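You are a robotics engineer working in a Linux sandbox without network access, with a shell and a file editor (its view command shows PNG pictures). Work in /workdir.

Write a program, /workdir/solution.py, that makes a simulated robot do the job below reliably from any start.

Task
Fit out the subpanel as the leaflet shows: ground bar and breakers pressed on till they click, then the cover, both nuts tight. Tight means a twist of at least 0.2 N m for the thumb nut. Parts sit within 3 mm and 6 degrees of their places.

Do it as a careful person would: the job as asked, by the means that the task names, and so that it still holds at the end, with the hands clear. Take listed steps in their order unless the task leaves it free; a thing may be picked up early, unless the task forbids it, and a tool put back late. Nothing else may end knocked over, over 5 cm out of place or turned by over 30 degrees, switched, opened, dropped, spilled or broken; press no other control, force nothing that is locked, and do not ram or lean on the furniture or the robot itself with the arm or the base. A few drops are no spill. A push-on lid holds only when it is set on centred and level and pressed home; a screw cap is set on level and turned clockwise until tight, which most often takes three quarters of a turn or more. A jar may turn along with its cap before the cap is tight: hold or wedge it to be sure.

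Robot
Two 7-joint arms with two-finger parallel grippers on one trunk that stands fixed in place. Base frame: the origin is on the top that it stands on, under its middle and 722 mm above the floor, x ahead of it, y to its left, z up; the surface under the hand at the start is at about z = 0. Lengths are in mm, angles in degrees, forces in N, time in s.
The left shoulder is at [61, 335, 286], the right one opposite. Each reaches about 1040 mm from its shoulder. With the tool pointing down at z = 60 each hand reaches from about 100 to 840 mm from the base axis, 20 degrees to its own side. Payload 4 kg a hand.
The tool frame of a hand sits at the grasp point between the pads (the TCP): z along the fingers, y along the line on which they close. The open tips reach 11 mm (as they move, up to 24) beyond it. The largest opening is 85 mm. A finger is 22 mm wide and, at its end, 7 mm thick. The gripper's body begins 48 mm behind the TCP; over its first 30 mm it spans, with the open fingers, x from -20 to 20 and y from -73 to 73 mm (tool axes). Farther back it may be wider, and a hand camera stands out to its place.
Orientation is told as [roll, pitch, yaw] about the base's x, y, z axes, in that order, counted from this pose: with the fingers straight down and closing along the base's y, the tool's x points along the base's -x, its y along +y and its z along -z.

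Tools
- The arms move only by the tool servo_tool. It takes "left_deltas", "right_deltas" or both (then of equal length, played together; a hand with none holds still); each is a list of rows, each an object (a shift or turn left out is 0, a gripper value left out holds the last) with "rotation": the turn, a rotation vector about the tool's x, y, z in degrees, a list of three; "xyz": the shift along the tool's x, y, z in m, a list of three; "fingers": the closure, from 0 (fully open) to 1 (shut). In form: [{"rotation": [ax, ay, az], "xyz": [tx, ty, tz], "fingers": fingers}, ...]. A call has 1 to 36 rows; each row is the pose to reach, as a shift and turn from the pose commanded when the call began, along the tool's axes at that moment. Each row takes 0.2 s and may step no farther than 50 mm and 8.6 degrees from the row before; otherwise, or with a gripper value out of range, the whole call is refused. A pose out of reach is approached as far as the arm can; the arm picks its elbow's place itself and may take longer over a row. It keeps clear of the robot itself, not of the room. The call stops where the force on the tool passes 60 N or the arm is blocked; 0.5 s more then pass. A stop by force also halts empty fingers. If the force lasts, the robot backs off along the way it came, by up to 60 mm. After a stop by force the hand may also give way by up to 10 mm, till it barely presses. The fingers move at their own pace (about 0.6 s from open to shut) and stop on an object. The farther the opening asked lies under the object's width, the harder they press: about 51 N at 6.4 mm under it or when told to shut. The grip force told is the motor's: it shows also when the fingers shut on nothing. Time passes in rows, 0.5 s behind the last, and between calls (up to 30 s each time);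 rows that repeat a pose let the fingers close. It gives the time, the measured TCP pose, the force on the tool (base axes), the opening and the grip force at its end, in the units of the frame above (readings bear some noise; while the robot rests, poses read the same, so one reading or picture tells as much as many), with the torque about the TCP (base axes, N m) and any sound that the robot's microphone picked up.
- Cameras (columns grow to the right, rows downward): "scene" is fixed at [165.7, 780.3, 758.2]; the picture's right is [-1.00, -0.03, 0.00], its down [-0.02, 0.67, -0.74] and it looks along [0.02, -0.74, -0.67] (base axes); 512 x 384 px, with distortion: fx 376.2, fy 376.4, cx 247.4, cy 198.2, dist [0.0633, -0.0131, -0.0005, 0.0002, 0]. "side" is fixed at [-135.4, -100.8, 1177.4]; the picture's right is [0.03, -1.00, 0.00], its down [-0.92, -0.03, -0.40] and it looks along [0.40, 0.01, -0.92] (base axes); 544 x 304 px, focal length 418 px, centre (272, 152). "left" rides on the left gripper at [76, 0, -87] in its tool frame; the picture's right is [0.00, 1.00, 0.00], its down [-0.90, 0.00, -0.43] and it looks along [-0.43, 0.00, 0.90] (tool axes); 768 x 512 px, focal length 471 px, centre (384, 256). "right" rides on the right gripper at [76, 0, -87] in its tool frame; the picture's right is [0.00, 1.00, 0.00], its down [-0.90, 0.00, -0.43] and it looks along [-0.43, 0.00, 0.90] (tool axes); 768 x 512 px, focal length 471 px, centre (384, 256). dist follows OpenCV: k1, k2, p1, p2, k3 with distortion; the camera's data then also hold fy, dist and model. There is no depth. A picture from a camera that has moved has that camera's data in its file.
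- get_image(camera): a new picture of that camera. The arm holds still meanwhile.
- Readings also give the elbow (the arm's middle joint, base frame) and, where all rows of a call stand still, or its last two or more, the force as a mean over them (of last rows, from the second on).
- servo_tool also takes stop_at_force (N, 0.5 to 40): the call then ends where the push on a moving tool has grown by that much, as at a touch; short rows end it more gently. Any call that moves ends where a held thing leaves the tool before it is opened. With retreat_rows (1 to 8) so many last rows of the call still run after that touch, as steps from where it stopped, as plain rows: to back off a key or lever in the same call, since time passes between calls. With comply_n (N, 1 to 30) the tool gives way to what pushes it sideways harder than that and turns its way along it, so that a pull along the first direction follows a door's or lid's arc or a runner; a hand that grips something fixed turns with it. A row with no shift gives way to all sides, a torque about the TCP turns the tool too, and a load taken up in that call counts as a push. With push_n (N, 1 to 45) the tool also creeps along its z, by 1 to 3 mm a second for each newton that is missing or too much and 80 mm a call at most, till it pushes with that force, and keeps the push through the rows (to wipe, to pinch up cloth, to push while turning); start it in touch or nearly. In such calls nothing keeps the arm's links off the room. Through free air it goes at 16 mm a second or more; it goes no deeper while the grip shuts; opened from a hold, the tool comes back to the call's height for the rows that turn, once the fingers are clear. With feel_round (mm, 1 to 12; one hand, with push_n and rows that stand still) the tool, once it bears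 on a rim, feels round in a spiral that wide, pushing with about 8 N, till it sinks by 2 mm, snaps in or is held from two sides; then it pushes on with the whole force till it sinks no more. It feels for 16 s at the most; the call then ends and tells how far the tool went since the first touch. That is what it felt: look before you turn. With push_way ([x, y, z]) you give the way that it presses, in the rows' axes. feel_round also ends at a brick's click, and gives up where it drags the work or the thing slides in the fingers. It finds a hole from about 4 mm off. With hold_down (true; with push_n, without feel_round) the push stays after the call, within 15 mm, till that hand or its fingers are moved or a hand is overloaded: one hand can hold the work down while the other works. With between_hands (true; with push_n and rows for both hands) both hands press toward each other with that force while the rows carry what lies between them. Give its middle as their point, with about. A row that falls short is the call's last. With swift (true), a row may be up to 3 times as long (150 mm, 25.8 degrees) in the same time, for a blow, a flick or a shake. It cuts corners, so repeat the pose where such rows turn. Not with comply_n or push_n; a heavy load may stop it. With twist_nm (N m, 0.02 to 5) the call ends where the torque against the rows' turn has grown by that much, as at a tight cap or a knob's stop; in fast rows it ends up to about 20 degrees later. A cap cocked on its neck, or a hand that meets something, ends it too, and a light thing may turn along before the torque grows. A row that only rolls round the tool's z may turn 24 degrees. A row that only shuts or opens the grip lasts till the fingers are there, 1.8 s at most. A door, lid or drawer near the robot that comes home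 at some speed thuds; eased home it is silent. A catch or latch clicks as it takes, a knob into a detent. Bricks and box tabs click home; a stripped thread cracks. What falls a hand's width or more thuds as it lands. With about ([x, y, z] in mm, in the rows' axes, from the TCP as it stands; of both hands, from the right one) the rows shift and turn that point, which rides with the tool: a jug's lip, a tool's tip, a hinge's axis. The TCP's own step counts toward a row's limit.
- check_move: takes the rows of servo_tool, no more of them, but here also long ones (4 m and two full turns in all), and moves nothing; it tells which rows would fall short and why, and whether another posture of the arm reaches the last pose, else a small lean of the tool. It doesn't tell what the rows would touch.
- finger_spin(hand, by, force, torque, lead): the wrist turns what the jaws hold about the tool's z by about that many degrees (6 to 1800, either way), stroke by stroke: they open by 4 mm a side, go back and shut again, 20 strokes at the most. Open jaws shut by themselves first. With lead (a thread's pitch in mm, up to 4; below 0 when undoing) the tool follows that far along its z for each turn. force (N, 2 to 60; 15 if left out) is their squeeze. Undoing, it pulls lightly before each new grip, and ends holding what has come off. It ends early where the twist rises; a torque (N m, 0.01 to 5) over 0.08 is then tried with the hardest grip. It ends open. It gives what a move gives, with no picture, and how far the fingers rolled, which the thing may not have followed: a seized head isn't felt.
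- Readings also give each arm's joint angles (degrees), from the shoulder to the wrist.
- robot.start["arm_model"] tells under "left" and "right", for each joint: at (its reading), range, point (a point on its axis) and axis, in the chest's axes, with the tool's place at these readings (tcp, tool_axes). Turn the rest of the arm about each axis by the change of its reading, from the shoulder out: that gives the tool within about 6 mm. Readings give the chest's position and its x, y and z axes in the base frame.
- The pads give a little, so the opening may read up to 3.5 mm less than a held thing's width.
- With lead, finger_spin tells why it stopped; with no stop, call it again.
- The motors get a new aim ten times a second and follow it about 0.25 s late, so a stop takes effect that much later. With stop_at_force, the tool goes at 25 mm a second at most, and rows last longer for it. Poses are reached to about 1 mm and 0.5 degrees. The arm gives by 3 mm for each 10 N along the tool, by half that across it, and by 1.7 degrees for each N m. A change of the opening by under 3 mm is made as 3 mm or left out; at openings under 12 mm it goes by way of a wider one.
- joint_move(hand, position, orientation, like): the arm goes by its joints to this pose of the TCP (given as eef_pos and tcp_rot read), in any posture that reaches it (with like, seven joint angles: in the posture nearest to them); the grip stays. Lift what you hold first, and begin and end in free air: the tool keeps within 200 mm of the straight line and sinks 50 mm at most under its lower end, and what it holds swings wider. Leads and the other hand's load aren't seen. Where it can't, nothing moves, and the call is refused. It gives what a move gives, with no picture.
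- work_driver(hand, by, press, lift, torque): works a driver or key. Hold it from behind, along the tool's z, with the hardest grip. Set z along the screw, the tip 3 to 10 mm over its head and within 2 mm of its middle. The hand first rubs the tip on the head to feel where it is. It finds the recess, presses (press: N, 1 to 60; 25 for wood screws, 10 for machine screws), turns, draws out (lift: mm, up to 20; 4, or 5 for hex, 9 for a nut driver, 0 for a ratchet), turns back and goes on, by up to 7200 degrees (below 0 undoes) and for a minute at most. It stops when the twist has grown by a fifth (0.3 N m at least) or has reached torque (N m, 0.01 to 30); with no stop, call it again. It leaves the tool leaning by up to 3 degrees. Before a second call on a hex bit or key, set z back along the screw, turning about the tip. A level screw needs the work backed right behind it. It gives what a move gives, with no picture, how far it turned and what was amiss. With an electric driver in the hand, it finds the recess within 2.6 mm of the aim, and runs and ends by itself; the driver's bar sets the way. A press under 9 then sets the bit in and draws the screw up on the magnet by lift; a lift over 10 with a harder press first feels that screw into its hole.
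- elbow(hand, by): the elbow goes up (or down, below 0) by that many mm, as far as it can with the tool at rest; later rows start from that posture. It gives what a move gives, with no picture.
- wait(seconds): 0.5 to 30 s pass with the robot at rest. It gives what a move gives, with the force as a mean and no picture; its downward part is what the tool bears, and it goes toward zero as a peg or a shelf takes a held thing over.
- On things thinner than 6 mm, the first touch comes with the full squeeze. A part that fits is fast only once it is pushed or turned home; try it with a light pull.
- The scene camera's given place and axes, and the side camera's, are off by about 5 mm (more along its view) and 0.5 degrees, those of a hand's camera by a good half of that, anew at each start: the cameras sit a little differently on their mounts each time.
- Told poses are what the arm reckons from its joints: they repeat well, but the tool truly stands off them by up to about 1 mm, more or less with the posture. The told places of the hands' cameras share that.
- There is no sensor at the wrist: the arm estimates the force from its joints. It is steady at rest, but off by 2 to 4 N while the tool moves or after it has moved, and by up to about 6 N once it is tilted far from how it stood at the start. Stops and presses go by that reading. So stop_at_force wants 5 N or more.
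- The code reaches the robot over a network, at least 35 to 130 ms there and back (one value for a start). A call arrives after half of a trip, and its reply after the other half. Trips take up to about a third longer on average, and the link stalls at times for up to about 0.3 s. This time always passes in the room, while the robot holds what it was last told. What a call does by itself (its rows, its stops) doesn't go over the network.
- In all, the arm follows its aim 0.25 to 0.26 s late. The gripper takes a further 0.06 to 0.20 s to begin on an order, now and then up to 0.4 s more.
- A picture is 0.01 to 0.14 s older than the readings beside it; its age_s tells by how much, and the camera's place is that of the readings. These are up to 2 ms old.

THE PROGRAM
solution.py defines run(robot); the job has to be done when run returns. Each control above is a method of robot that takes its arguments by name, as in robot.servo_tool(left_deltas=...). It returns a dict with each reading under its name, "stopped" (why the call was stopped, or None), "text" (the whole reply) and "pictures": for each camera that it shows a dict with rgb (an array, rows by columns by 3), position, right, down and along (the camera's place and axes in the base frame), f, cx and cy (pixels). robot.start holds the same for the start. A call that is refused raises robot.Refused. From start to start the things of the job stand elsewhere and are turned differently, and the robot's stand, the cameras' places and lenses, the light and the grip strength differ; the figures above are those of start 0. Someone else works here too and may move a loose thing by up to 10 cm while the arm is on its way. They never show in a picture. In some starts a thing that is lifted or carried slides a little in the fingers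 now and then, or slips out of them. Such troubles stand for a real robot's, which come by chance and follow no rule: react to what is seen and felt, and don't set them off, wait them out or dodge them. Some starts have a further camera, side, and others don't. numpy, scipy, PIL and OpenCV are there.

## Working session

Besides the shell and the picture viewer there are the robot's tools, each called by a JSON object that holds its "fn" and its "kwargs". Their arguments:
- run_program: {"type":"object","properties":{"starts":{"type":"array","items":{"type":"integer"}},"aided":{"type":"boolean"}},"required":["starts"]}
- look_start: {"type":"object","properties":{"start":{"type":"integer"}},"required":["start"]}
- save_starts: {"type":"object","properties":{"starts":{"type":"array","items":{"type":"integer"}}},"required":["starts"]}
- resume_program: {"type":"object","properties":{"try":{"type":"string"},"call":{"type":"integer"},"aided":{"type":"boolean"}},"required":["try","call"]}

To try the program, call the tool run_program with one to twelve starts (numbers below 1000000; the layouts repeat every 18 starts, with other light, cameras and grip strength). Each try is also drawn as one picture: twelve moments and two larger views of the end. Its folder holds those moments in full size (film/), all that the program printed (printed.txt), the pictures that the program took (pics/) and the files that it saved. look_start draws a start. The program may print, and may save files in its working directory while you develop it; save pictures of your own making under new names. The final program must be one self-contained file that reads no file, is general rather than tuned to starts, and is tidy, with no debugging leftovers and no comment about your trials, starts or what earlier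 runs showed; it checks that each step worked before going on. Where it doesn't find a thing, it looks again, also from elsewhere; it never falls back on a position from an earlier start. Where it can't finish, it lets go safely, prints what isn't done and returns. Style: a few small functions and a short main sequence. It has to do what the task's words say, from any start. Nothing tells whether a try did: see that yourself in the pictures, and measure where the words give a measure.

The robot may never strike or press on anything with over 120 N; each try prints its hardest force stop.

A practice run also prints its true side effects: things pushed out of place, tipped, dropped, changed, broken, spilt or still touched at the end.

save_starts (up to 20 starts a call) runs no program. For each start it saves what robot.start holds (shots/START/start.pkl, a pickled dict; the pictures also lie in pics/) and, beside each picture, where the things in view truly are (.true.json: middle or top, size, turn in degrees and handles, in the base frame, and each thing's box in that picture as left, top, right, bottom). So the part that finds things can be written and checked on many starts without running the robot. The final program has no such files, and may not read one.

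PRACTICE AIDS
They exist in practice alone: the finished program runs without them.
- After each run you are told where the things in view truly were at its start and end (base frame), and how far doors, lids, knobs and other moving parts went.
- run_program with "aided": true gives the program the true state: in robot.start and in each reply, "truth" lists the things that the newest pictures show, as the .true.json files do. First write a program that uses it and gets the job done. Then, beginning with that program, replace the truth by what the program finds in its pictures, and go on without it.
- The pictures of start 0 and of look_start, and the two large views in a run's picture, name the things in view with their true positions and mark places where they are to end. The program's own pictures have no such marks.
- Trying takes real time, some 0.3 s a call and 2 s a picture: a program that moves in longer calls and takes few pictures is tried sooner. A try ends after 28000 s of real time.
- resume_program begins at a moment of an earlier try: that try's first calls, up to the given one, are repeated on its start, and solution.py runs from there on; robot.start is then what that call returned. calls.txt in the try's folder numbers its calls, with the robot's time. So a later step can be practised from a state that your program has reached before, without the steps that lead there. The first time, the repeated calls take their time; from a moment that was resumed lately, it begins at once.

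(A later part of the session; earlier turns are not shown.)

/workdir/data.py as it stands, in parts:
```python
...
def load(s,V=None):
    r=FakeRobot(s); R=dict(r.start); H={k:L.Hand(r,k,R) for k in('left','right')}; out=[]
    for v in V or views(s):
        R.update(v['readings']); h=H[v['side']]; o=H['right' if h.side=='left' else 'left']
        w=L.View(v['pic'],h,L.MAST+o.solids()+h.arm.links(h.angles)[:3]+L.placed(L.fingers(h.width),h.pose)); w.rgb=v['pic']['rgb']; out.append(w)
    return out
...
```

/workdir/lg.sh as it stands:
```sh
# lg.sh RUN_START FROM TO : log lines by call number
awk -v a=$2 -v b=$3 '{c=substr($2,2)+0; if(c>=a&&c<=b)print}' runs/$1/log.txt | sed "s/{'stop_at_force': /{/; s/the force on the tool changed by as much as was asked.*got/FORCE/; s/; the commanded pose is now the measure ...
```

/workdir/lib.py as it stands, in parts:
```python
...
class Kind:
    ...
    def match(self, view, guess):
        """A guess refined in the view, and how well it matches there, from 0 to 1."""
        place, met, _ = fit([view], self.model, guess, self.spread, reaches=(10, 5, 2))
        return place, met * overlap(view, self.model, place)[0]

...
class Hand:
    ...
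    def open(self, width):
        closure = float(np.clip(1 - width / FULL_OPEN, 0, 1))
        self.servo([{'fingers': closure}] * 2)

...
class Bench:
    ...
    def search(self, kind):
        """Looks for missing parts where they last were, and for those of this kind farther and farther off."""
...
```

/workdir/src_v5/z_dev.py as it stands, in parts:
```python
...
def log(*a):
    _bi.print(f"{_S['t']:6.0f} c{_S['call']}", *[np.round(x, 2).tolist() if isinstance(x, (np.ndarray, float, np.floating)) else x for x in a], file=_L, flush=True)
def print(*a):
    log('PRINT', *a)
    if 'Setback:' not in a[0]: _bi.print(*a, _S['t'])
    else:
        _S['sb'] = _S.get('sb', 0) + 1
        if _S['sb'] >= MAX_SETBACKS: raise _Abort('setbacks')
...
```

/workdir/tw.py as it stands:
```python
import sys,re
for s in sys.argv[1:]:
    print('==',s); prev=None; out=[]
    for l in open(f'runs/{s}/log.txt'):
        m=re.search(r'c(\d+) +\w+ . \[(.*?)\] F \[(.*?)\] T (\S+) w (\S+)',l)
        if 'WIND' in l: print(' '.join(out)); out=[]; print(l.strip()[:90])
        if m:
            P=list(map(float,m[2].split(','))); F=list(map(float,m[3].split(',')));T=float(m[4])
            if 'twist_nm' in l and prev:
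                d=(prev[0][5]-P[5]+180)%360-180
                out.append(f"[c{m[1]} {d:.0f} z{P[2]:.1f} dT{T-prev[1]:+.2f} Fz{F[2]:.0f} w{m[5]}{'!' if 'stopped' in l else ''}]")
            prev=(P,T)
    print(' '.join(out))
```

{"fn": "run_program", "kwargs": {"starts": [109,110,114,115,118,119,120,125,116,122,124,101]}}

```text
start 109: the program ran to its end; ended at 2640 s after 1220 calls; force stops 0; side effects: none; picture: runs/018_start109/film.png
truly, at the start (base frame, mm): panel cover middle [217.0, -579.0, 20.0], turned 138.0 degrees; forty amp breaker middle [145.0, 196.0, 25.0], turned 20.0 degrees; twenty amp breaker middle [241.0, 304.0, 12.0], turned 161.0 degrees; twenty amp breaker middle [360.0, 67.0, 12.0], turned 95.0 degrees; fifteen amp breaker middle [133.0, -16.0, 12.0], turned -83.0 degrees; twenty amp breaker middle [231.0, 27.0, 12.0], turned 89.0 degrees; fifteen amp breaker middle [331.0, 179.0, 12.0], turned 146.0 degrees; fifteen amp breaker middle [477.0, 180.0, 12.0], turned -32.0 degrees; ground bar middle [400.0, 313.0, 8.0], turned -176.0 degrees; thumb nut middle [562.0, -33.0, 9.0], turned 75.0 degrees; thumb nut middle [429.0, -29.0, 9.0], turned -22.0 degrees; subpanel leaflet middle [546.0, -290.0, 133.0], turned -80.0 degrees
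truly, at the end (base frame, mm): panel cover middle [301.0, -181.0, 78.0], turned -90.0 degrees; forty amp breaker middle [274.0, -104.0, 53.0], turned -90.0 degrees; twenty amp breaker middle [274.0, -142.0, 53.0], turned -90.0 degrees; twenty amp breaker middle [274.0, -218.0, 53.0], turned -90.0 degrees; fifteen amp breaker middle [274.0, -269.0, 53.0], turned -90.0 degrees; twenty amp breaker middle [274.0, -167.0, 53.0], turned -90.0 degrees; fifteen amp breaker middle [274.0, -193.0, 53.0], turned -90.0 degrees; fifteen amp breaker middle [274.0, -243.0, 53.0], turned -90.0 degrees; ground bar middle [350.0, -180.0, 20.0], turned 90.0 degrees; thumb nut middle [300.0, -309.0, 77.0], turned -48.0 degrees; thumb nut middle [300.0, -51.0, 77.0], turned -112.0 degrees
The subpanel is fitted out. 2632.7

start 110: the program ran to its end; ended at 1941 s after 925 calls; force stops 0; side effects: none; picture: runs/018_start110/film.png
truly, at the start (base frame, mm): panel cover middle [323.0, -477.0, 20.0], turned -75.0 degrees; forty amp breaker middle [496.0, 195.0, 25.0], turned 152.0 degrees; twenty amp breaker middle [286.0, 339.0, 12.0], turned -135.0 degrees; twenty amp breaker middle [429.0, 355.0, 12.0], turned 121.0 degrees; fifteen amp breaker middle [22.0, 109.0, 12.0], turned 8.0 degrees; twenty amp breaker middle [383.0, 7.0, 12.0], turned -90.0 degrees; fifteen amp breaker middle [387.0, 168.0, 12.0], turned 35.0 degrees; fifteen amp breaker middle [19.0, 217.0, 12.0], turned 81.0 degrees; ground bar middle [426.0, -118.0, 8.0], turned -32.0 degrees; thumb nut middle [116.0, 105.0, 9.0], turned 18.0 degrees; thumb nut middle [450.0, 66.0, 9.0], turned 160.0 degrees; subpanel leaflet middle [617.0, -196.0, 133.0], turned -85.0 degrees
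truly, at the end (base frame, mm): panel cover middle [250.0, -130.0, 78.0], turned -90.0 degrees; forty amp breaker middle [224.0, -54.0, 53.0], turned -90.0 degrees; twenty amp breaker middle [224.0, -92.0, 53.0], turned -90.0 degrees; twenty amp breaker middle [224.0, -117.0, 53.0], turned -90.0 degrees; fifteen amp breaker middle [224.0, -193.0, 53.0], turned -90.0 degrees; twenty amp breaker middle [224.0, -168.0, 53.0], turned -90.0 degrees; fifteen amp breaker middle [224.0, -143.0, 53.0], turned -90.0 degrees; fifteen amp breaker middle [224.0, -219.0, 53.0], turned -90.0 degrees; ground bar middle [300.0, -130.0, 20.0], turned -90.0 degrees; thumb nut middle [250.0, -1.0, 77.0], turned -81.0 degrees; thumb nut middle [250.0, -259.0, 77.0], turned 43.0 degrees
The subpanel is fitted out. 1936.0

start 114: the program ran to its end; ended at 2028 s after 946 calls; force stops 0; side effects: none; picture: runs/018_start114/film.png
truly, at the start (base frame, mm): panel cover middle [321.0, -248.0, 21.0], turned -78.0 degrees; forty amp breaker middle [410.0, 658.0, 25.0], turned -90.0 degrees; twenty amp breaker middle [264.0, 643.0, 12.0], turned -6.0 degrees; twenty amp breaker middle [105.0, 441.0, 12.0], turned -162.0 degrees; fifteen amp breaker middle [153.0, 557.0, 12.0], turned -74.0 degrees; twenty amp breaker middle [406.0, 392.0, 12.0], turned 167.0 degrees; fifteen amp breaker middle [110.0, 217.0, 12.0], turned -9.0 degrees; fifteen amp breaker middle [584.0, 408.0, 12.0], turned 88.0 degrees; ground bar middle [462.0, 125.0, 8.0], turned 43.0 degrees; thumb nut middle [165.0, 296.0, 9.0], turned -122.0 degrees; thumb nut middle [343.0, 309.0, 9.0], turned -4.0 degrees; subpanel leaflet middle [646.0, 61.0, 133.0], turned -90.0 degrees; batten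 rest middle [369.0, -195.0, 6.0], turned -81.0 degrees
truly, at the end (base frame, mm): panel cover middle [299.0, 120.0, 78.0], turned -90.0 degrees; forty amp breaker middle [274.0, 196.0, 53.0], turned -90.0 degrees; twenty amp breaker middle [274.0, 82.0, 53.0], turned -90.0 degrees; twenty amp breaker middle [274.0, 133.0, 53.0], turned -90.0 degrees; fifteen amp breaker middle [274.0, 107.0, 53.0], turned -90.0 degrees; twenty amp breaker middle [274.0, 158.0, 53.0], turned -90.0 degrees; fifteen amp breaker middle [274.0, 57.0, 53.0], turned -90.0 degrees; fifteen amp breaker middle [274.0, 31.0, 53.0], turned -90.0 degrees; ground bar middle [350.0, 120.0, 20.0], turned -90.0 degrees; thumb nut middle [300.0, -9.0, 77.0], turned 68.0 degrees; thumb nut middle [300.0, 249.0, 77.0], turned -143.0 degrees
The subpanel is fitted out. 2022.8

start 115: the program ran to its end; ended at 2238 s after 1000 calls; force stops 0; side effects: none; picture: runs/018_start115/film.png
truly, at the start (base frame, mm): panel cover middle [265.0, -302.0, 23.0], turned 106.0 degrees; forty amp breaker middle [355.0, 469.0, 25.0], turned -168.0 degrees; twenty amp breaker middle [528.0, 290.0, 12.0], turned -115.0 degrees; twenty amp breaker middle [260.0, 181.0, 37.0], turned -85.0 degrees; fifteen amp breaker middle [382.0, 352.0, 12.0], turned -52.0 degrees; twenty amp breaker middle [219.0, 408.0, 12.0], turned -23.0 degrees; fifteen amp breaker middle [477.0, 182.0, 12.0], turned 96.0 degrees; fifteen amp breaker middle [501.0, 106.0, 12.0], turned 173.0 degrees; ground bar middle [99.0, 179.0, 8.0], turned 126.0 degrees; thumb nut middle [275.0, 538.0, 9.0], turned -119.0 degrees; thumb nut middle [366.0, 234.0, 9.0], turned -19.0 degrees; subpanel leaflet middle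 [677.0, -50.0, 133.0], turned -89.0 degrees; batten rest middle [265.0, -236.0, 6.0], turned -107.0 degrees
truly, at the end (base frame, mm): panel cover middle [300.0, 21.0, 78.0], turned -90.0 degrees; forty amp breaker middle [274.0, 96.0, 53.0], turned -90.0 degrees; twenty amp breaker middle [274.0, 58.0, 53.0], turned -90.0 degrees; twenty amp breaker middle [274.0, -18.0, 53.0], turned -90.0 degrees; fifteen amp breaker middle [274.0, -43.0, 53.0], turned -90.0 degrees; twenty amp breaker middle [274.0, 33.0, 53.0], turned -90.0 degrees; fifteen amp breaker middle [274.0, 7.0, 53.0], turned -90.0 degrees; fifteen amp breaker middle [274.0, -69.0, 53.0], turned -90.0 degrees; ground bar middle [350.0, 20.0, 20.0], turned 90.0 degrees; thumb nut middle [300.0, -109.0, 77.0], turned 113.0 degrees; thumb nut middle [300.0, 149.0, 77.0], turned 164.0 degrees
The subpanel is fitted out. 2232.8

start 118: the program ran to its end; ended at 2316 s after 1050 calls; force stops 0; side effects: none; picture: runs/018_start118/film.png
truly, at the start (base frame, mm): panel cover middle [486.0, -492.0, 24.0], turned -95.0 degrees; forty amp breaker middle [-36.0, 166.0, 25.0], turned 164.0 degrees; twenty amp breaker middle [305.0, 202.0, 12.0], turned -137.0 degrees; twenty amp breaker middle [181.0, 114.0, 12.0], turned -70.0 degrees; fifteen amp breaker middle [134.0, -15.0, 12.0], turned -166.0 degrees; twenty amp breaker middle [428.0, -64.0, 12.0], turned 72.0 degrees; fifteen amp breaker middle [106.0, 208.0, 12.0], turned -17.0 degrees; fifteen amp breaker middle [-81.0, -115.0, 12.0], turned -25.0 degrees; ground bar middle [318.0, 64.0, 8.0], turned -31.0 degrees; thumb nut middle [267.0, 1.0, 9.0], turned -61.0 degrees; thumb nut middle [130.0, -166.0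, 9.0], turned 159.0 degrees; subpanel leaflet middle [650.0, 10.0, 133.0], turned -47.0 degrees; batten rest middle [502.0, -457.0, 6.0], turned -53.0 degrees
truly, at the end (base frame, mm): panel cover middle [339.0, -198.0, 78.0], turned -45.0 degrees; forty amp breaker middle [267.0, -162.0, 53.0], turned -45.0 degrees; twenty amp breaker middle [294.0, -189.0, 53.0], turned -45.0 degrees; twenty amp breaker middle [312.0, -207.0, 53.0], turned -45.0 degrees; fifteen amp breaker middle [330.0, -225.0, 53.0], turned -45.0 degrees; twenty amp breaker middle [348.0, -243.0, 53.0], turned -45.0 degrees; fifteen amp breaker middle [384.0, -279.0, 53.0], turned -45.0 degrees; fifteen amp breaker middle [366.0, -261.0, 53.0], turned -45.0 degrees; ground bar middle [375.0, -163.0, 20.0], turned -45.0 degrees; thumb nut middle [431.0, -289.0, 77.0], turned -128.0 degrees; thumb nut middle [248.0, -107.0, 77.0], turned 98.0 degrees
The subpanel is fitted out. 2311.0

start 119: the program ran to its end; ended at 2058 s after 970 calls; force stops 0; side effects: none; picture: runs/018_start119/film.png
truly, at the start (base frame, mm): panel cover middle [268.0, -649.0, 21.0], turned -54.0 degrees; forty amp breaker middle [261.0, 68.0, 25.0], turned -83.0 degrees; twenty amp breaker middle [148.0, 201.0, 12.0], turned 95.0 degrees; twenty amp breaker middle [369.0, 27.0, 12.0], turned 141.0 degrees; fifteen amp breaker middle [159.0, 71.0, 12.0], turned 89.0 degrees; twenty amp breaker middle [450.0, 231.0, 12.0], turned -21.0 degrees; fifteen amp breaker middle [452.0, -319.0, 12.0], turned -146.0 degrees; fifteen amp breaker middle [536.0, 109.0, 12.0], turned 104.0 degrees; ground bar middle [459.0, -115.0, 8.0], turned -55.0 degrees; thumb nut middle [133.0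, -90.0, 9.0], turned 67.0 degrees; thumb nut middle [486.0, -4.0, 9.0], turned -22.0 degrees; batten rest middle [338.0, -577.0, 6.0], turned -94.0 degrees; subpanel leaflet middle [665.0, -306.0, 133.0], turned -94.0 degrees
truly, at the end (base frame, mm): panel cover middle [301.0, -279.0, 78.0], turned -90.0 degrees; forty amp breaker middle [274.0, -204.0, 53.0], turned -90.0 degrees; twenty amp breaker middle [274.0, -267.0, 53.0], turned -90.0 degrees; twenty amp breaker middle [274.0, -242.0, 53.0], turned -90.0 degrees; fifteen amp breaker middle [274.0, -343.0, 53.0], turned -90.0 degrees; twenty amp breaker middle [274.0, -318.0, 53.0], turned -90.0 degrees; fifteen amp breaker middle [274.0, -293.0, 53.0], turned -90.0 degrees; fifteen amp breaker middle [274.0, -369.0, 53.0], turned -90.0 degrees; ground bar middle [350.0, -280.0, 20.0], turned 90.0 degrees; thumb nut middle [300.0, -151.0, 77.0], turned -47.0 degrees; thumb nut middle [300.0, -409.0, 77.0], turned -140.0 degrees
The subpanel is fitted out. 2052.9

start 120: the program ran to its end; ended at 1707 s after 804 calls; force stops 0; side effects: none; picture: runs/018_start120/film.png
truly, at the start (base frame, mm): panel cover middle [283.0, -515.0, 22.0], turned -28.0 degrees; forty amp breaker middle [346.0, 332.0, 25.0], turned 7.0 degrees; twenty amp breaker middle [150.0, 170.0, 12.0], turned 159.0 degrees; twenty amp breaker middle [169.0, -128.0, 37.0], turned -2.0 degrees; fifteen amp breaker middle [472.0, 81.0, 12.0], turned -51.0 degrees; twenty amp breaker middle [324.0, 151.0, 12.0], turned -60.0 degrees; fifteen amp breaker middle [263.0, 85.0, 37.0], turned -96.0 degrees; fifteen amp breaker middle [172.0, 357.0, 12.0], turned 175.0 degrees; ground bar middle [519.0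, 295.0, 8.0], turned -136.0 degrees; thumb nut middle [348.0, 421.0, 9.0], turned 133.0 degrees; thumb nut middle [227.0, 262.0, 9.0], turned 174.0 degrees; subpanel leaflet middle [660.0, -117.0, 133.0], turned -95.0 degrees; batten rest middle [285.0, -416.0, 6.0], turned -87.0 degrees
truly, at the end (base frame, mm): panel cover middle [300.0, -79.0, 78.0], turned -90.0 degrees; forty amp breaker middle [274.0, -4.0, 53.0], turned -90.0 degrees; twenty amp breaker middle [274.0, -118.0, 53.0], turned -90.0 degrees; twenty amp breaker middle [274.0, -42.0, 53.0], turned -90.0 degrees; fifteen amp breaker middle [274.0, -169.0, 53.0], turned -90.0 degrees; twenty amp breaker middle [274.0, -67.0, 53.0], turned -90.0 degrees; fifteen amp breaker middle [274.0, -93.0, 53.0], turned -90.0 degrees; fifteen amp breaker middle [274.0, -143.0, 53.0], turned -90.0 degrees; ground bar middle [350.0, -80.0, 20.0], turned -90.0 degrees; thumb nut middle [300.0, -209.0, 77.0], turned -41.0 degrees
The subpanel is fitted out. 1701.7

start 125: the program ran to its end; ended at 2085 s after 995 calls; force stops 0; side effects: none; picture: runs/018_start125/film.png
truly, at the start (base frame, mm): panel cover middle [927.0, -162.0, 24.0], turned -56.0 degrees; forty amp breaker middle [140.0, -94.0, 25.0], turned 43.0 degrees; twenty amp breaker middle [312.0, -252.0, 12.0], turned -132.0 degrees; twenty amp breaker middle [336.0, 215.0, 12.0], turned 112.0 degrees; fifteen amp breaker middle [327.0, 81.0, 12.0], turned -17.0 degrees; twenty amp breaker middle [503.0, -204.0, 12.0], turned 163.0 degrees; fifteen amp breaker middle [148.0, 72.0, 12.0], turned 6.0 degrees; fifteen amp breaker middle [447.0, 63.0, 12.0], turned -111.0 degrees; ground bar middle [229.0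, 208.0, 8.0], turned -84.0 degrees; thumb nut middle [311.0, 6.0, 9.0], turned 33.0 degrees; thumb nut middle [360.0, -74.0, 9.0], turned -175.0 degrees; subpanel leaflet middle [685.0, 290.0, 133.0], turned -5.0 degrees
truly, at the end (base frame, mm): panel cover middle [630.0, -51.0, 78.0], turned 0.0 degrees; forty amp breaker middle [554.0, -76.0, 53.0], turned 0.0 degrees; twenty amp breaker middle [592.0, -76.0, 53.0], turned 0.0 degrees; twenty amp breaker middle [617.0, -76.0, 53.0], turned 0.0 degrees; fifteen amp breaker middle [643.0, -76.0, 53.0], turned 0.0 degrees; twenty amp breaker middle [668.0, -76.0, 53.0], turned 0.0 degrees; fifteen amp breaker middle [719.0, -76.0, 53.0], turned 0.0 degrees; fifteen amp breaker middle [693.0, -76.0, 53.0], turned 0.0 degrees; ground bar middle [630.0, 0.0, 20.0], turned 180.0 degrees; thumb nut middle [759.0, -50.0, 77.0], turned -59.0 degrees; thumb nut middle [501.0, -50.0, 77.0], turned 159.0 degrees
The subpanel is fitted out. 2079.3

start 116: the program ran to its end; ended at 2764 s after 1240 calls; force stops 0; side effects: none; picture: runs/018_start116/film.png
truly, at the start (base frame, mm): panel cover middle [881.0, -68.0, 19.0], turned 3.0 degrees; forty amp breaker middle [183.0, -45.0, 25.0], turned -110.0 degrees; twenty amp breaker middle [118.0, -202.0, 12.0], turned 167.0 degrees; twenty amp breaker middle [406.0, -226.0, 12.0], turned -66.0 degrees; fifteen amp breaker middle [575.0, 152.0, 12.0], turned -109.0 degrees; twenty amp breaker middle [375.0, 65.0, 12.0], turned -83.0 degrees; fifteen amp breaker middle [112.0, 202.0, 12.0], turned -68.0 degrees; fifteen amp breaker middle [368.0, 339.0, 12.0], turned 90.0 degrees; ground bar middle [253.0, 99.0, 8.0], turned 159.0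 degrees; thumb nut middle [98.0, 10.0, 9.0], turned -92.0 degrees; thumb nut middle [80.0, -117.0, 9.0], turned 165.0 degrees; subpanel leaflet middle [651.0, 336.0, 133.0], turned -4.0 degrees
truly, at the end (base frame, mm): panel cover middle [580.0, 0.0, 78.0], turned 0.0 degrees; forty amp breaker middle [504.0, -26.0, 53.0], turned 0.0 degrees; twenty amp breaker middle [567.0, -26.0, 53.0], turned 0.0 degrees; twenty amp breaker middle [542.0, -26.0, 53.0], turned 0.0 degrees; fifteen amp breaker middle [593.0, -26.0, 53.0], turned 0.0 degrees; twenty amp breaker middle [618.0, -26.0, 53.0], turned 0.0 degrees; fifteen amp breaker middle [669.0, -26.0, 53.0], turned 0.0 degrees; fifteen amp breaker middle [643.0, -26.0, 53.0], turned 0.0 degrees; ground bar middle [580.0, 50.0, 20.0], turned 180.0 degrees; thumb nut middle [709.0, 0.0, 77.0], turned -138.0 degrees; thumb nut middle [451.0, 0.0, 77.0], turned 72.0 degrees
The subpanel is fitted out. 2757.8

start 122: the program ran to its end; ended at 2010 s after 966 calls; force stops 0; side effects: none; picture: runs/018_start122/film.png
truly, at the start (base frame, mm): panel cover middle [882.0, -202.0, 24.0], turned -82.0 degrees; forty amp breaker middle [422.0, -279.0, 25.0], turned -115.0 degrees; twenty amp breaker middle [288.0, -277.0, 12.0], turned -101.0 degrees; twenty amp breaker middle [684.0, 102.0, 12.0], turned 173.0 degrees; fifteen amp breaker middle [280.0, 59.0, 12.0], turned 11.0 degrees; twenty amp breaker middle [126.0, -68.0, 12.0], turned 153.0 degrees; fifteen amp breaker middle [432.0, -29.0, 12.0], turned 123.0 degrees; fifteen amp breaker middle [237.0, 186.0, 12.0], turned -60.0 degrees; ground bar middle [428.0, 82.0, 8.0], turned 180.0 degrees; thumb nut middle [445.0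, -190.0, 9.0], turned -95.0 degrees; thumb nut middle [357.0, -147.0, 9.0], turned 118.0 degrees; subpanel leaflet middle [680.0, 298.0, 133.0], turned -7.0 degrees
truly, at the end (base frame, mm): panel cover middle [630.0, -51.0, 78.0], turned 0.0 degrees; forty amp breaker middle [554.0, -76.0, 53.0], turned 0.0 degrees; twenty amp breaker middle [592.0, -76.0, 53.0], turned 0.0 degrees; twenty amp breaker middle [668.0, -76.0, 53.0], turned 0.0 degrees; fifteen amp breaker middle [643.0, -76.0, 53.0], turned 0.0 degrees; twenty amp breaker middle [617.0, -76.0, 53.0], turned 0.0 degrees; fifteen amp breaker middle [693.0, -76.0, 53.0], turned 0.0 degrees; fifteen amp breaker middle [719.0, -76.0, 53.0], turned 0.0 degrees; ground bar middle [630.0, 0.0, 20.0], turned 0.0 degrees; thumb nut middle [501.0, -50.0, 77.0], turned -112.0 degrees; thumb nut middle [759.0, -50.0, 77.0], turned 91.0 degrees
The subpanel is fitted out. 2004.7

start 124: the program ran to its end; ended at 2030 s after 914 calls; force stops 0; side effects: none; picture: runs/018_start124/film.png
truly, at the start (base frame, mm): panel cover middle [344.0, -420.0, 21.0], turned -38.0 degrees; forty amp breaker middle [542.0, 356.0, 25.0], turned 86.0 degrees; twenty amp breaker middle [146.0, 223.0, 12.0], turned -60.0 degrees; twenty amp breaker middle [434.0, 159.0, 12.0], turned -116.0 degrees; fifteen amp breaker middle [477.0, 455.0, 12.0], turned 158.0 degrees; twenty amp breaker middle [460.0, -31.0, 12.0], turned 98.0 degrees; fifteen amp breaker middle [359.0, 352.0, 12.0], turned -153.0 degrees; fifteen amp breaker middle [441.0, 236.0, 12.0], turned -18.0 degrees; ground bar middle [192.0, 433.0, 8.0], turned -107.0 degrees; thumb nut middle [364.0, 479.0, 9.0], turned 139.0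 degrees; thumb nut middle [350.0, 246.0, 9.0], turned 112.0 degrees; subpanel leaflet middle [658.0, 32.0, 133.0], turned -84.0 degrees
truly, at the end (base frame, mm): panel cover middle [300.0, -29.0, 78.0], turned -90.0 degrees; forty amp breaker middle [274.0, 46.0, 53.0], turned -90.0 degrees; twenty amp breaker middle [274.0, -68.0, 53.0], turned -90.0 degrees; twenty amp breaker middle [274.0, -17.0, 53.0], turned -90.0 degrees; fifteen amp breaker middle [274.0, -119.0, 53.0], turned -90.0 degrees; twenty amp breaker middle [274.0, 8.0, 53.0], turned -90.0 degrees; fifteen amp breaker middle [274.0, -93.0, 53.0], turned -90.0 degrees; fifteen amp breaker middle [274.0, -43.0, 53.0], turned -90.0 degrees; ground bar middle [350.0, -30.0, 20.0], turned 90.0 degrees; thumb nut middle [300.0, -159.0, 77.0], turned 5.0 degrees; thumb nut middle [300.0, 99.0, 77.0], turned -20.0 degrees
The subpanel is fitted out. 2025.3

start 101: the program ran to its end; ended at 3155 s after 1445 calls; force stops 0; side effects: wj breaker5 on the floor; picture: runs/018_start101/film.png
truly, at the start (base frame, mm): panel cover middle [268.0, -650.0, 21.0], turned -54.0 degrees; forty amp breaker middle [261.0, 67.0, 25.0], turned -83.0 degrees; twenty amp breaker middle [148.0, 200.0, 12.0], turned 95.0 degrees; twenty amp breaker middle [369.0, 27.0, 12.0], turned 141.0 degrees; fifteen amp breaker middle [159.0, 71.0, 12.0], turned 89.0 degrees; twenty amp breaker middle [450.0, 231.0, 12.0], turned -21.0 degrees; fifteen amp breaker middle [452.0, -319.0, 12.0], turned -146.0 degrees; fifteen amp breaker middle [536.0, 109.0, 12.0], turned 104.0 degrees; ground bar middle [459.0, -115.0, 8.0], turned -55.0 degrees; thumb nut middle [133.0, -90.0, 9.0], turned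 67.0 degrees; thumb nut middle [486.0, -4.0, 9.0], turned -22.0 degrees; subpanel leaflet middle [665.0, -306.0, 133.0], turned -94.0 degrees; batten rest middle [338.0, -577.0, 6.0], turned -94.0 degrees
truly, at the end (base frame, mm): panel cover middle [268.0, -650.0, 21.0], turned -54.0 degrees; forty amp breaker middle [274.0, -204.0, 53.0], turned -90.0 degrees; twenty amp breaker middle [274.0, -267.0, 53.0], turned -90.0 degrees; twenty amp breaker middle [274.0, -242.0, 53.0], turned -90.0 degrees; fifteen amp breaker middle [159.0, 71.0, 12.0], turned 89.0 degrees; twenty amp breaker middle [679.0, 1351.0, -685.0], turned 101.0 degrees; fifteen amp breaker middle [452.0, -319.0, 12.0], turned -146.0 degrees; fifteen amp breaker middle [536.0, 109.0, 12.0], turned 104.0 degrees; ground bar middle [350.0, -280.0, 20.0], turned 90.0 degrees; thumb nut middle [133.0, -90.0, 9.0], turned 67.0 degrees; thumb nut middle [486.0, -4.0, 9.0], turned -22.0 degrees
Not done: no 20 A breaker is to be seen; not fitted: 20 A breaker, 15 A breaker, 15 A breaker, 15 A breaker, cover, thumb nut, thumb nut 3149.3
```

```bash
cd /workdir; grep -H "Setback" runs/018_start*/log.txt | sed 's/runs.018_start//; s/.log.txt//; s/PRINT Setback://' | cut -c1-110; echo; grep -n "PLAN\|Setback\|thud" runs/018_start101/log.txt | tail -8 | cut -c1-220
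```

```text
101:   217 c91  the fingers missed the ground bar.
101:   244 c100  the ground bar does not lie as expected.
101:   724 c337  the 20 A breaker slipped out.
101:   812 c387  the 20 A breaker slipped out.
101:  1181 c562  the fingers missed the 20 A breaker.
101:  1675 c780  no 20 A breaker is to be seen.
101:  2164 c1001  no 20 A breaker is to be seen.
101:  2653 c1222  no 20 A breaker is to be seen.
101:  3149 c1443  no 20 A breaker is to be seen.
109:   814 c369  the fingers missed the 20 A breaker.
109:   860 c376  the 20 A breaker does not lie as expected.
109:   997 c440  the 20 A breaker slipped out.
109:  1028 c456  the 20 A breaker slipped out.
109:  1238 c565  the left hand did not arrive: it fell short.
109:  1310 c604  the left hand did not arrive: it fell short.
109:  1570 c748  the 15 A breaker slipped out.
109:  1646 c786  the 15 A breaker slipped out.
109:  2164 c1028  the thumb nut slipped out.
109:  2196 c1045  the thumb nut slipped out.
114:   379 c170  the fingers missed the 40 A breaker.
114:   402 c178  the 40 A breaker does not lie as expected.
115:  1632 c766  the fingers missed the thumb nut.
115:  1659 c776  the thumb nut does not lie as expected.
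116:   231 c93  the ground bar slipped out.
116:   580 c259  the 20 A breaker slipped out.
116:   854 c393  the 20 A breaker slipped out.
116:   954 c436  the 20 A breaker slipped out.
116:  1007 c457  the 20 A breaker slipped out.
116:  1421 c658  the 15 A breaker slipped out.
116:  1565 c717  the 15 A breaker slipped out.
116:  1616 c739  the 15 A breaker slipped out.
116:  2048 c944  the cover slipped out.
118:   783 c361  the left hand did not arrive: it fell short.
118:   876 c399  the 20 A breaker slipped out.
118:  1181 c543  the 20 A breaker slipped out.
118:  1402 c659  the 15 A breaker slipped out.
118:  1542 c727  the 15 A breaker slipped out.
119:   409 c181  the fingers missed the 40 A breaker.
119:   415 c185  the 40 A breaker does not lie as expected.
119:   846 c406  the left arm found no free way.
119:  1052 c501  the left hand did not arrive: it fell short.
119:  1118 c537  the left hand did not arrive: it fell short.
120:   440 c193  the fingers missed the 40 A breaker.
120:   455 c200  the 40 A breaker does not lie as expected.
124:  1743 c798  the thumb nut does not lie as expected.
125:  1704 c821  the thumb nut sits askew in the fingers.

468:   812 c387 PRINT Setback: the 20 A breaker slipped out.
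469:   816 c388     servo r [519.5, 299.0, 322.2, 32.8, 60.5, -58.5] F [-1.0, 0.6, 0.4] T 0.04 w 0.0   ['heard: thud, thud']
728:  1156 c553 PLAN 20 A breaker right w72 sp16 lean 43/0 cost 386 [281.2, -321.9, 98.5, 159.7, 46.7, -102.7] ->  [293.0, 0.0, 12.2, -0.0, 90.0, 0.0] cpu 2
739:  1181 c562 PRINT Setback: the fingers missed the 20 A breaker.
1082:  1675 c780 PRINT Setback: no 20 A breaker is to be seen.
1422:  2164 c1001 PRINT Setback: no 20 A breaker is to be seen.
1764:  2653 c1222 PRINT Setback: no 20 A breaker is to be seen.
2106:  3149 c1443 PRINT Setback: no 20 A breaker is to be seen.
```

View /workdir/runs/018_start120/film.png

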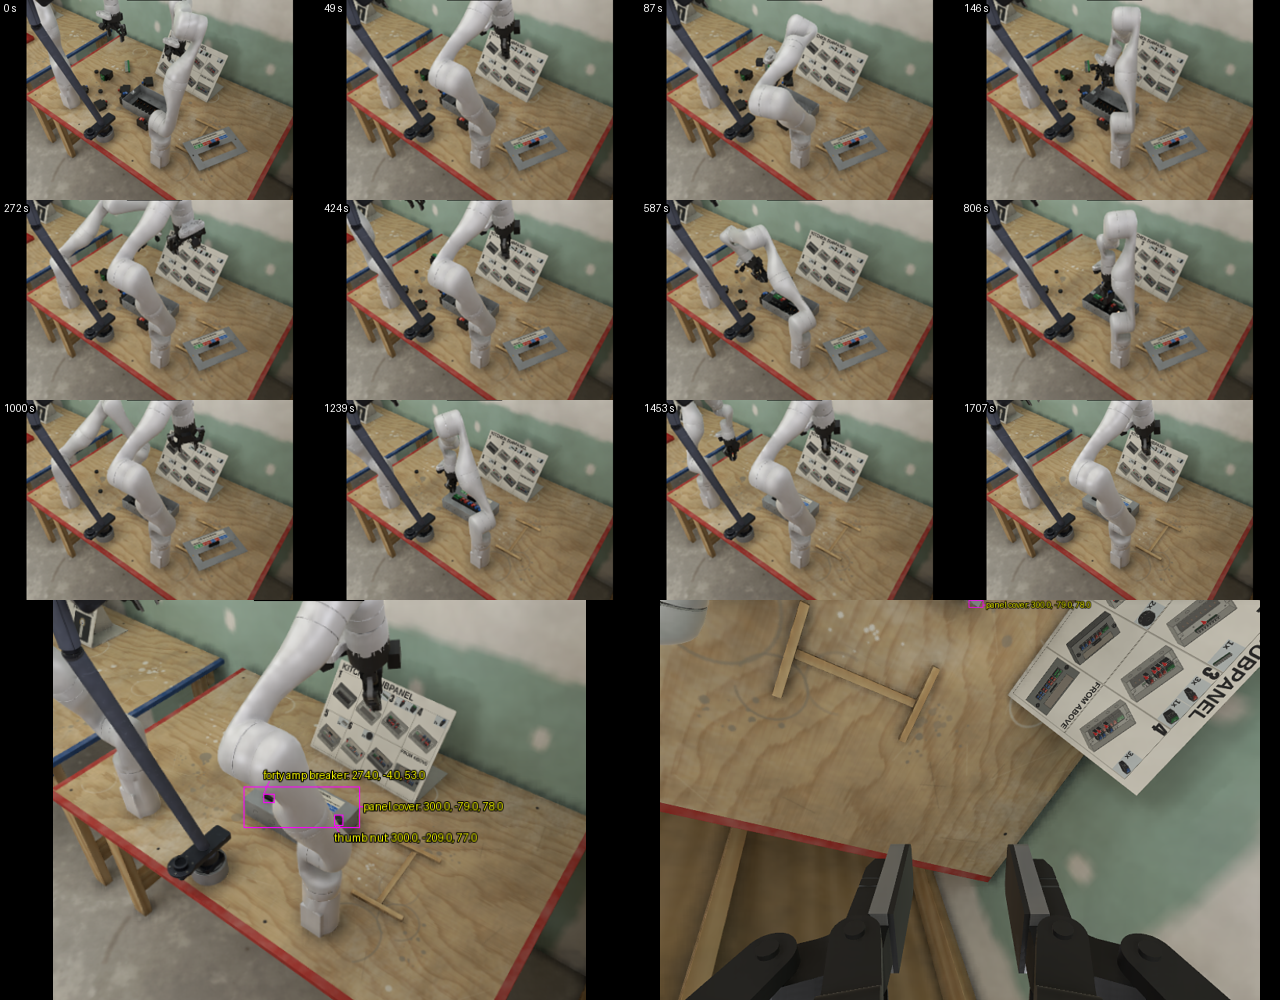

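```bash
cd /workdir; grep -E "LOWER thum" runs/018_start120/log.txt | cut -c1-120; python tw.py 018_start120 | cut -c1-300; echo; sh lg.sh 018_start101 366 389 190 | grep -v "  pic"
```

```text
  1179 c598   LOWER thum gap 6.19 off [0.2, -0.6, 6.2, -0.0, 0.2, 0.1]
  1467 c712   LOWER thum gap 6.38 off [-0.6, -0.3, 6.4, 0.0, 0.1, -0.3]
== 018_start120
[c602 120 z103.4 dT-0.08 Fz3 w26.7] [c606 120 z102.6 dT-0.02 Fz1 w26.7] [c610 120 z103.3 dT-0.01 Fz0 w26.7] [c614 120 z102.7 dT+0.02 Fz0 w26.7] [c618 120 z102.6 dT+0.11 Fz-0 w26.7] [c622 120 z103.0 dT+0.00 Fz-1 w26.4] [c626 120 z102.9 dT+0.09 Fz0 w26.4] [c630 120 z103.2 dT+0.21 Fz2 w26.4] [c634 120 
1426 c691 WIND [300.9, 49.4, 103.2, -0.0, -0.0, 40.0] 120 3000 2214.11
[c716 120 z102.8 dT-0.08 Fz1 w26.1] [c720 120 z103.0 dT+0.09 Fz-0 w26.1] [c724 120 z102.8 dT-0.19 Fz0 w26.1] [c728 120 z102.9 dT+0.10 Fz0 w26.1] [c732 120 z102.4 dT-0.01 Fz0 w26.1] [c736 120 z102.7 dT-0.07 Fz2 w26.1] [c740 120 z102.2 dT-0.20 Fz0 w26.1] [c744 120 z102.4 dT-0.11 Fz2 w26.1] [c748 120 z
1700 c801 WIND [301.3, -208.6, 103.2, 0.0, 0.0, 179.8] 120 3000 2182.0


 772 c366 servo l [274.0 -266.1 86.9 -0.2 1.0 90.1] F [-2.8 12.0 30.0] T 0.13 w 42.1 ['heard: snap']
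 773 c367 servo l [274.0 -266.1 86.9 -0.2 1.0 90.1] F [1.9 -0.3 1.2] T 0.13 w 42.1 
 774 c368 servo l [272.7 -265.4 87.0 -0.1 0.3 90.1] F [1.2 0.9 0.8] T 0.1 w 48.1 
 776 c369 servo l [272.6 -265.3 175.8 -0.1 0.4 90.1] F [0.0 1.8 1.6] T -0.02 w 48.1 
 776 c369 PLAN 20 A breaker right w72 sp16 lean 30/60 cost 297 [483.7 221.0 12.2 -16.9 -90.0 0.0] -> [510.0 300.0 0.0 0.0 0.0 -90.0] cpu 1
 781 c370 joint l [454.6 24.5 295.2 13.1 -14.1 136.0] F [0.9 0.3 1.2] T -0.03 w 48.1 
 783 c371 joint l [426.2 152.6 437.6 9.1 -3.5 143.3] F [-0.2 0.6 0.6] T -0.06 w 48.1 
 785 c372 joint l [347.6 258.7 532.7 2.1 8.0 151.6] F [0.8 -0.1 0.3] T 0.06 w 48.1 
 786 c373 joint l [228.8 329.1 578.3 -6.8 18.8 159.2] F [0.4 -1.2 2.6] T -0.07 w 48.1 
 787 c374 servo r [228.3 -328.4 578.1 17.5 -9.8 -61.6] F [-0.1 -0.2 0.7] T 0.0 w 85.0 
 790 c375 joint r [494.2 -114.1 448.5 6.4 -18.1 -46.4] F [-0.7 -2.3 0.1] T 0.17 w 85.0 
 793 c376 joint r [423.2 239.6 127.5 0.2 -30.0 -16.9] F [-0.5 -1.1 -1.4] T 0.1 w 85.0 
 793 c377 pic 51 right
 793 c377 seen 20 A 0.83 d1.0; 15 A 0.63 d1.2; thum 0.54 d3.2;
 796 c378 servo r [423.1 239.3 127.3 0.3 -29.9 -16.9] F [-0.4 -1.6 -1.0] T 0.17 w 85.0 
 797 c379 servo r [424.1 238.5 127.2 0.3 -30.0 -16.9] F [-1.1 -0.5 -1.1] T 0.14 w 85.0 
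 802 c380 servo r [453.8 229.8 22.2 0.2 -30.0 -16.9] F [-1.4 -1.3 -0.1] T 0.28 w 85.0 {10} 
 803 c381 servo r [453.6 230.0 22.6 0.3 -29.9 -16.9] F [-1.4 -1.5 0.5] T 0.27 w 72.0 
 805 c382 servo r [453.6 229.3 127.7 0.3 -29.9 -16.9] F [-0.2 -0.3 -2.7] T -0.04 w 72.0 
 805 c383 pic 52 right
 805 c383 HELD 20 A met 0.82 moved [-0.2 0.7 0.9 -0.1 -0.2 -0.0]
 807 c384 joint r [456.1 230.0 167.0 3.3 -30.2 -18.4] F [-0.4 -0.5 -2.1] T -0.11 w 72.0 
 810 c385 joint r [380.1 260.8 138.1 11.4 8.3 -26.1] F [-0.4 -1.2 -2.2] T -0.15 w 72.0 
 812 c386 joint r [401.8 315.7 229.1 26.2 39.7 -37.7] F [-1.0 -1.4 -1.4] T -0.07 w 72.0 
 812 c386 REFUSED right the 20 A breaker slipped out [31.0 43.0 -14.0 76.0 -76.0 35.0 121.0] [29.0 42.0 -16.0 78.0 -83.0 32.0 127.0] w 17.2
 812 c387 PRINT Setback: the 20 A breaker slipped out.
 816 c388 servo r [519.5 299.0 322.2 32.8 60.5 -58.5] F [-1.0 0.6 0.4] T 0.04 w 0.0 ['heard: thud thud']
 816 c388 INSPECT [520.0 299.0 322.0] 3 ['20 A']
 819 c389 joint r [446.5 22.0 513.8 40.4 22.1 -33.3] F [1.3 1.4 -0.9] T 0.16 w 0.0 
```

```bash
cd /workdir; sh lg.sh 018_start109 560 566 330; sh lg.sh 018_start109 601 605 330; sh lg.sh 018_start118 358 362 330; sh lg.sh 018_start119 498 502 330; sh lg.sh 018_start119 402 406 200
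```

```text
 1234 c560 servo l [275.6 -194.4 159.3 0.2 1.6 90.0] F [1.5 0.2 -1.7] T 0.11 w 42.1 
 1235 c561 servo l [274.2 -194.6 159.6 0.1 1.7 90.0] F [2.1 0.1 -2.5] T 0.09 w 42.1 
 1236 c562 servo l [274.4 -194.6 159.6 0.2 1.7 90.0] F [1.6 0.2 -2.0] T 0.09 w 42.1 
 1237 c563 servo l [274.5 -194.2 159.6 0.1 1.6 90.0] F [2.1 0.6 -1.8] T 0.07 w 42.1 {8} stopped in row 3 (left hand): FORCE 
 1237 c563 LOWER 15 A gap 61.19 off [-0.1 -0.2 61.2 0.0 -0.1 -0.0]
 1238 c564 servo l [274.5 -194.4 159.6 0.1 1.7 90.0] F [0.8 4.0 9.0] T 0.07 w 42.1 {'push_n': 10} 
 1238 c565 servo l [275.0 -194.2 167.0 0.2 1.7 90.0] F [1.3 0.4 -2.4] T 0.08 w 42.1 
 1238 c565 PRINT Setback: the left hand did not arrive: it fell short.
 1240 c566 servo l [275.0 -194.2 166.8 0.2 1.6 90.0] F [1.2 0.6 -2.2] T 0.11 w 42.1 
 1306 c601 servo l [274.8 -192.4 153.7 0.0 -0.3 90.1] F [3.4 -1.2 -2.3] T 0.11 w 42.1 
 1308 c602 servo l [273.9 -192.5 149.6 0.2 -0.2 90.1] F [2.8 -1.3 -1.1] T 0.17 w 42.1 {8} stopped in row 4 (left hand): FORCE 
 1308 c602 LOWER 15 A gap 61.49 off [-0.0 -0.7 61.5 -0.0 0.0 0.1]
 1308 c603 servo l [273.9 -192.5 149.6 0.2 -0.1 90.1] F [1.6 1.9 8.7] T 0.14 w 42.1 {'push_n': 10} 
 1310 c604 servo l [274.1 -192.5 168.3 0.2 -0.2 90.1] F [1.3 -0.5 -2.5] T 0.0 w 42.1 
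 1310 c604 PRINT Setback: the left hand did not arrive: it fell short.
 1310 c605 servo l [274.1 -192.5 168.4 0.2 -0.2 90.1] F [1.3 -0.5 -2.5] T 0.01 w 42.1 
 773 c358 servo l [311.4 -207.9 94.3 -0.2 0.4 135.0] F [1.8 1.6 8.1] T -0.09 w 42.0 {'push_n': 10} 
 781 c359 servo l [311.5 -206.3 94.6 0.2 0.7 134.9] F [-0.2 0.0 -1.7] T -0.2 w 42.0 {'push_n': 10 'feel_round': 3} stopped in row 2 (left hand): it sank and bears again or is held from two sides ['the left tool went since the first touch: [0.1 1.5 0.2]' 'stopped in row 2 (left hand): it sank and bears again or is held from two s
 782 c360 servo l [312.0 -207.2 94.5 0.1 0.6 134.9] F [-1.7 3.8 10.5] T -0.17 w 42.0 {'push_n': 10} 
 783 c361 servo l [311.3 -206.0 167.2 0.2 0.7 134.9] F [0.2 -0.1 -3.2] T -0.25 w 42.0 
 783 c361 PRINT Setback: the left hand did not arrive: it fell short.
 784 c362 servo l [311.4 -206.0 166.7 0.2 0.7 134.9] F [0.0 -0.2 -3.0] T -0.25 w 42.0 
 1049 c498 servo l [272.8 -294.4 155.2 0.1 0.2 89.7] F [-1.3 1.7 -3.1] T -0.06 w 42.0 
 1050 c499 servo l [273.7 -294.3 149.8 0.1 0.2 89.7] F [-1.0 2.2 -0.4] T -0.03 w 42.0 {8} stopped in row 4 (left hand): FORCE 
 1050 c499 LOWER 15 A gap 61.08 off [0.4 0.6 61.1 -0.1 0.3 -0.2]
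 1051 c500 servo l [273.7 -294.2 149.8 0.1 0.3 89.7] F [-1.9 5.0 7.7] T -0.03 w 42.0 {'push_n': 10} 
 1052 c501 servo l [273.1 -294.0 171.6 -0.0 0.5 89.7] F [0.0 1.6 -1.7] T -0.01 w 42.0 
 1052 c501 PRINT Setback: the left hand did not arrive: it fell short.
 1053 c502 servo l [273.2 -293.9 171.3 -0.0 0.4 89.7] F [-0.2 1.8 -2.0] T -0.01 w 42.0 
 837 c402 servo l [509.6 297.3 176.6 -0.1 -0.2 90.2] F [-2.2 1.0 -0.7] T 0.04 w 58.0 
 842 c403 servo l [509.9 297.1 71.0 -0.1 -0.2 90.2] F [-1.5 1.8 0.3] T 0.02 w 58.0 {10} 
 843 c404 servo l [509.8 297.0 71.8 -0.1 -0.2 89.8] F [-0.6 1.6 0.6] T 0.01 w 42.0 
 846 c405 servo l [509.3 297.0 177.0 -0.1 -0.2 89.8] F [-2.2 -0.3 -4.1] T -0.04 w 42.0 
 846 c406 pic 53 left
 846 c406 HELD 20 A met 0.81 moved [-0.5 0.1 0.4 0.2 -0.1 -0.1]
 846 c406 PRINT Setback: the left arm found no free way.
```

```bash
cd /workdir; cat > t29.py <<'E'
import glob,re,numpy as np,pickle,cv2
P=lambda s:np.array([float(v) for v in s.split(',')])
carry=[]
for f in sorted(glob.glob('runs/01[478]_start*/log.txt')):
    sts=sorted(glob.glob(f[:-7]+'st*.pkl'))
    if not sts: continue
    top=pickle.load(open(sts[-1],'rb')).get('top')
    edge=lambda p:cv2.pointPolygonTest(top,(float(p[0]),float(p[1])),True) if top is not None else 0
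    drop=None;held=False;path=[]
    for l in open(f):
        m=re.match(r'\s*(\d+) c(\d+)\s+(servo|joint) ([lr]) \[([^\]]*)\]',l)
        if 'HELD' in l:
            if held and len(path)>1: carry.append((max(p[2] for p in path),min(edge(p) for p in path),len(path),edge(path[0]),edge(path[-1])))
            held=not held or len(path)<2; path=[last]
        if 'PLAN' in l: held=False
        if m:
            last=P(m[5])
            if m[3]=='joint': path.append(last)
            if drop and drop[1] is None: drop[1]=last
        if 'Setback' in l and 'slipped' in l: drop=[l.split('Setback: the ')[1][:4],None,l.split()[1]]; held=False
        if drop and drop[1] is not None:
            n=re.search(r'NEW '+drop[0]+r' [\d.]+ \[([^\]]*)\]',l)
            if n or 'PLAN' in l:
                q=np.array(n[1].split(),float) if n else None
                print(f[5:17],drop[2],drop[0],'z',int(drop[1][2]),'edge',int(edge(drop[1])),'went',q is not None and int(np.hypot(*(q-drop[1][:3])[:2])),end=' | '); drop=None
c=np.array(carry); print('\ncarries',len(c)); 
for i,n in enumerate(['max z','min edge','moves','edge start','edge end']): print(n,np.percentile(c[:,i],[5,25,50,75,90,97]).round())
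E
python t29.py | fold -w 200; python - <<'E'
import pickle,glob
print(pickle.load(open(sorted(glob.glob('/workdir/runs/018_start101/st*.pkl'))[-1],'rb'))['top'].tolist())
E
```

```text
014_start78/ c201 40 A z 198 edge 278 went 160 | 014_start78/ c390 20 A z 137 edge 219 went 46 | 014_start78/ c406 20 A z 124 edge 319 went 6 | 014_start78/ c493 15 A z 192 edge 392 went 102 | 014_sta
rt78/ c624 15 A z 141 edge 371 went 71 | 014_start79/ c243 40 A z 138 edge 223 went 51 | 014_start79/ c611 15 A z 77 edge 320 went 18 | 014_start87/ c356 20 A z 184 edge 219 went 16 | 017_start106 c12
7 grou z 163 edge 315 went 21 | 017_start106 c620 15 A z 153 edge 233 went 392 | 017_start106 c685 15 A z 121 edge 280 went False | 017_start90/ c157 grou z 157 edge 198 went 50 | 017_start90/ c186 gr
ou z 102 edge 124 went 22 | 017_start90/ c223 grou z 106 edge 312 went 23 | 017_start90/ c387 20 A z 137 edge 262 went 68 | 017_start90/ c423 20 A z 120 edge 329 went 35 | 017_start90/ c442 20 A z 95 
edge 280 went 36 | 017_start90/ c701 15 A z 153 edge 314 went 228 | 017_start90/ c914 thum z 144 edge 274 went 302 | 017_start95/ c281 40 A z 121 edge 116 went 1 | 017_start95/ c500 20 A z 118 edge 32
8 went 2 | 018_start101 c337 20 A z 206 edge 415 went 113 | 018_start101 c387 20 A z 322 edge 91 went False | 018_start109 c440 20 A z 138 edge 210 went 25 | 018_start109 c456 20 A z 407 edge 239 went
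 213 | 018_start109 c748 15 A z 87 edge 402 went 20 | 018_start109 c786 15 A z 135 edge 328 went 7 | 018_start109 c1028 thum z 91 edge 386 went 2 | 018_start109 c1045 thum z 340 edge 257 went 80 | 018
_start116 c93 grou z 195 edge 312 went 120 | 018_start116 c259 20 A z 126 edge 129 went 4 | 018_start116 c393 20 A z 130 edge 403 went 134 | 018_start116 c436 20 A z 214 edge 349 went 252 | 018_start1
16 c457 20 A z 149 edge 364 went 192 | 018_start116 c658 15 A z 137 edge 198 went 39 | 018_start116 c717 15 A z 202 edge 322 went 51 | 018_start116 c739 15 A z 152 edge 354 went 178 | 018_start116 c94
4 cove z 80 edge 168 went 10 | 018_start118 c399 20 A z 186 edge 241 went 79 | 018_start118 c543 20 A z 129 edge 318 went 8 | 018_start118 c659 15 A z 358 edge 140 went 98 | 018_start118 c727 15 A z 1
73 edge 252 went 11 | 
carries 801
max z [132. 160. 192. 213. 279. 392.]
min edge [115. 172. 240. 312. 333. 358.]
moves [3. 4. 5. 5. 6. 7.]
edge start [126. 202. 278. 331. 368. 394.]
edge end [141. 271. 332. 352. 372. 408.]
[[804.0, 200.0], [798.0, 386.0], [444.0, 392.0], [144.0, 392.0], [108.0, 386.0], [-30.0, 332.0], [-42.0, 320.0], [-60.0, 284.0], [-60.0, -298.0], [-54.0, -940.0], [174.0, -946.0], [318.0, -946.0], [330.0, -940.0], [456.0, -868.0], [768.0, -688.0], [804.0, -34.0]]
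```

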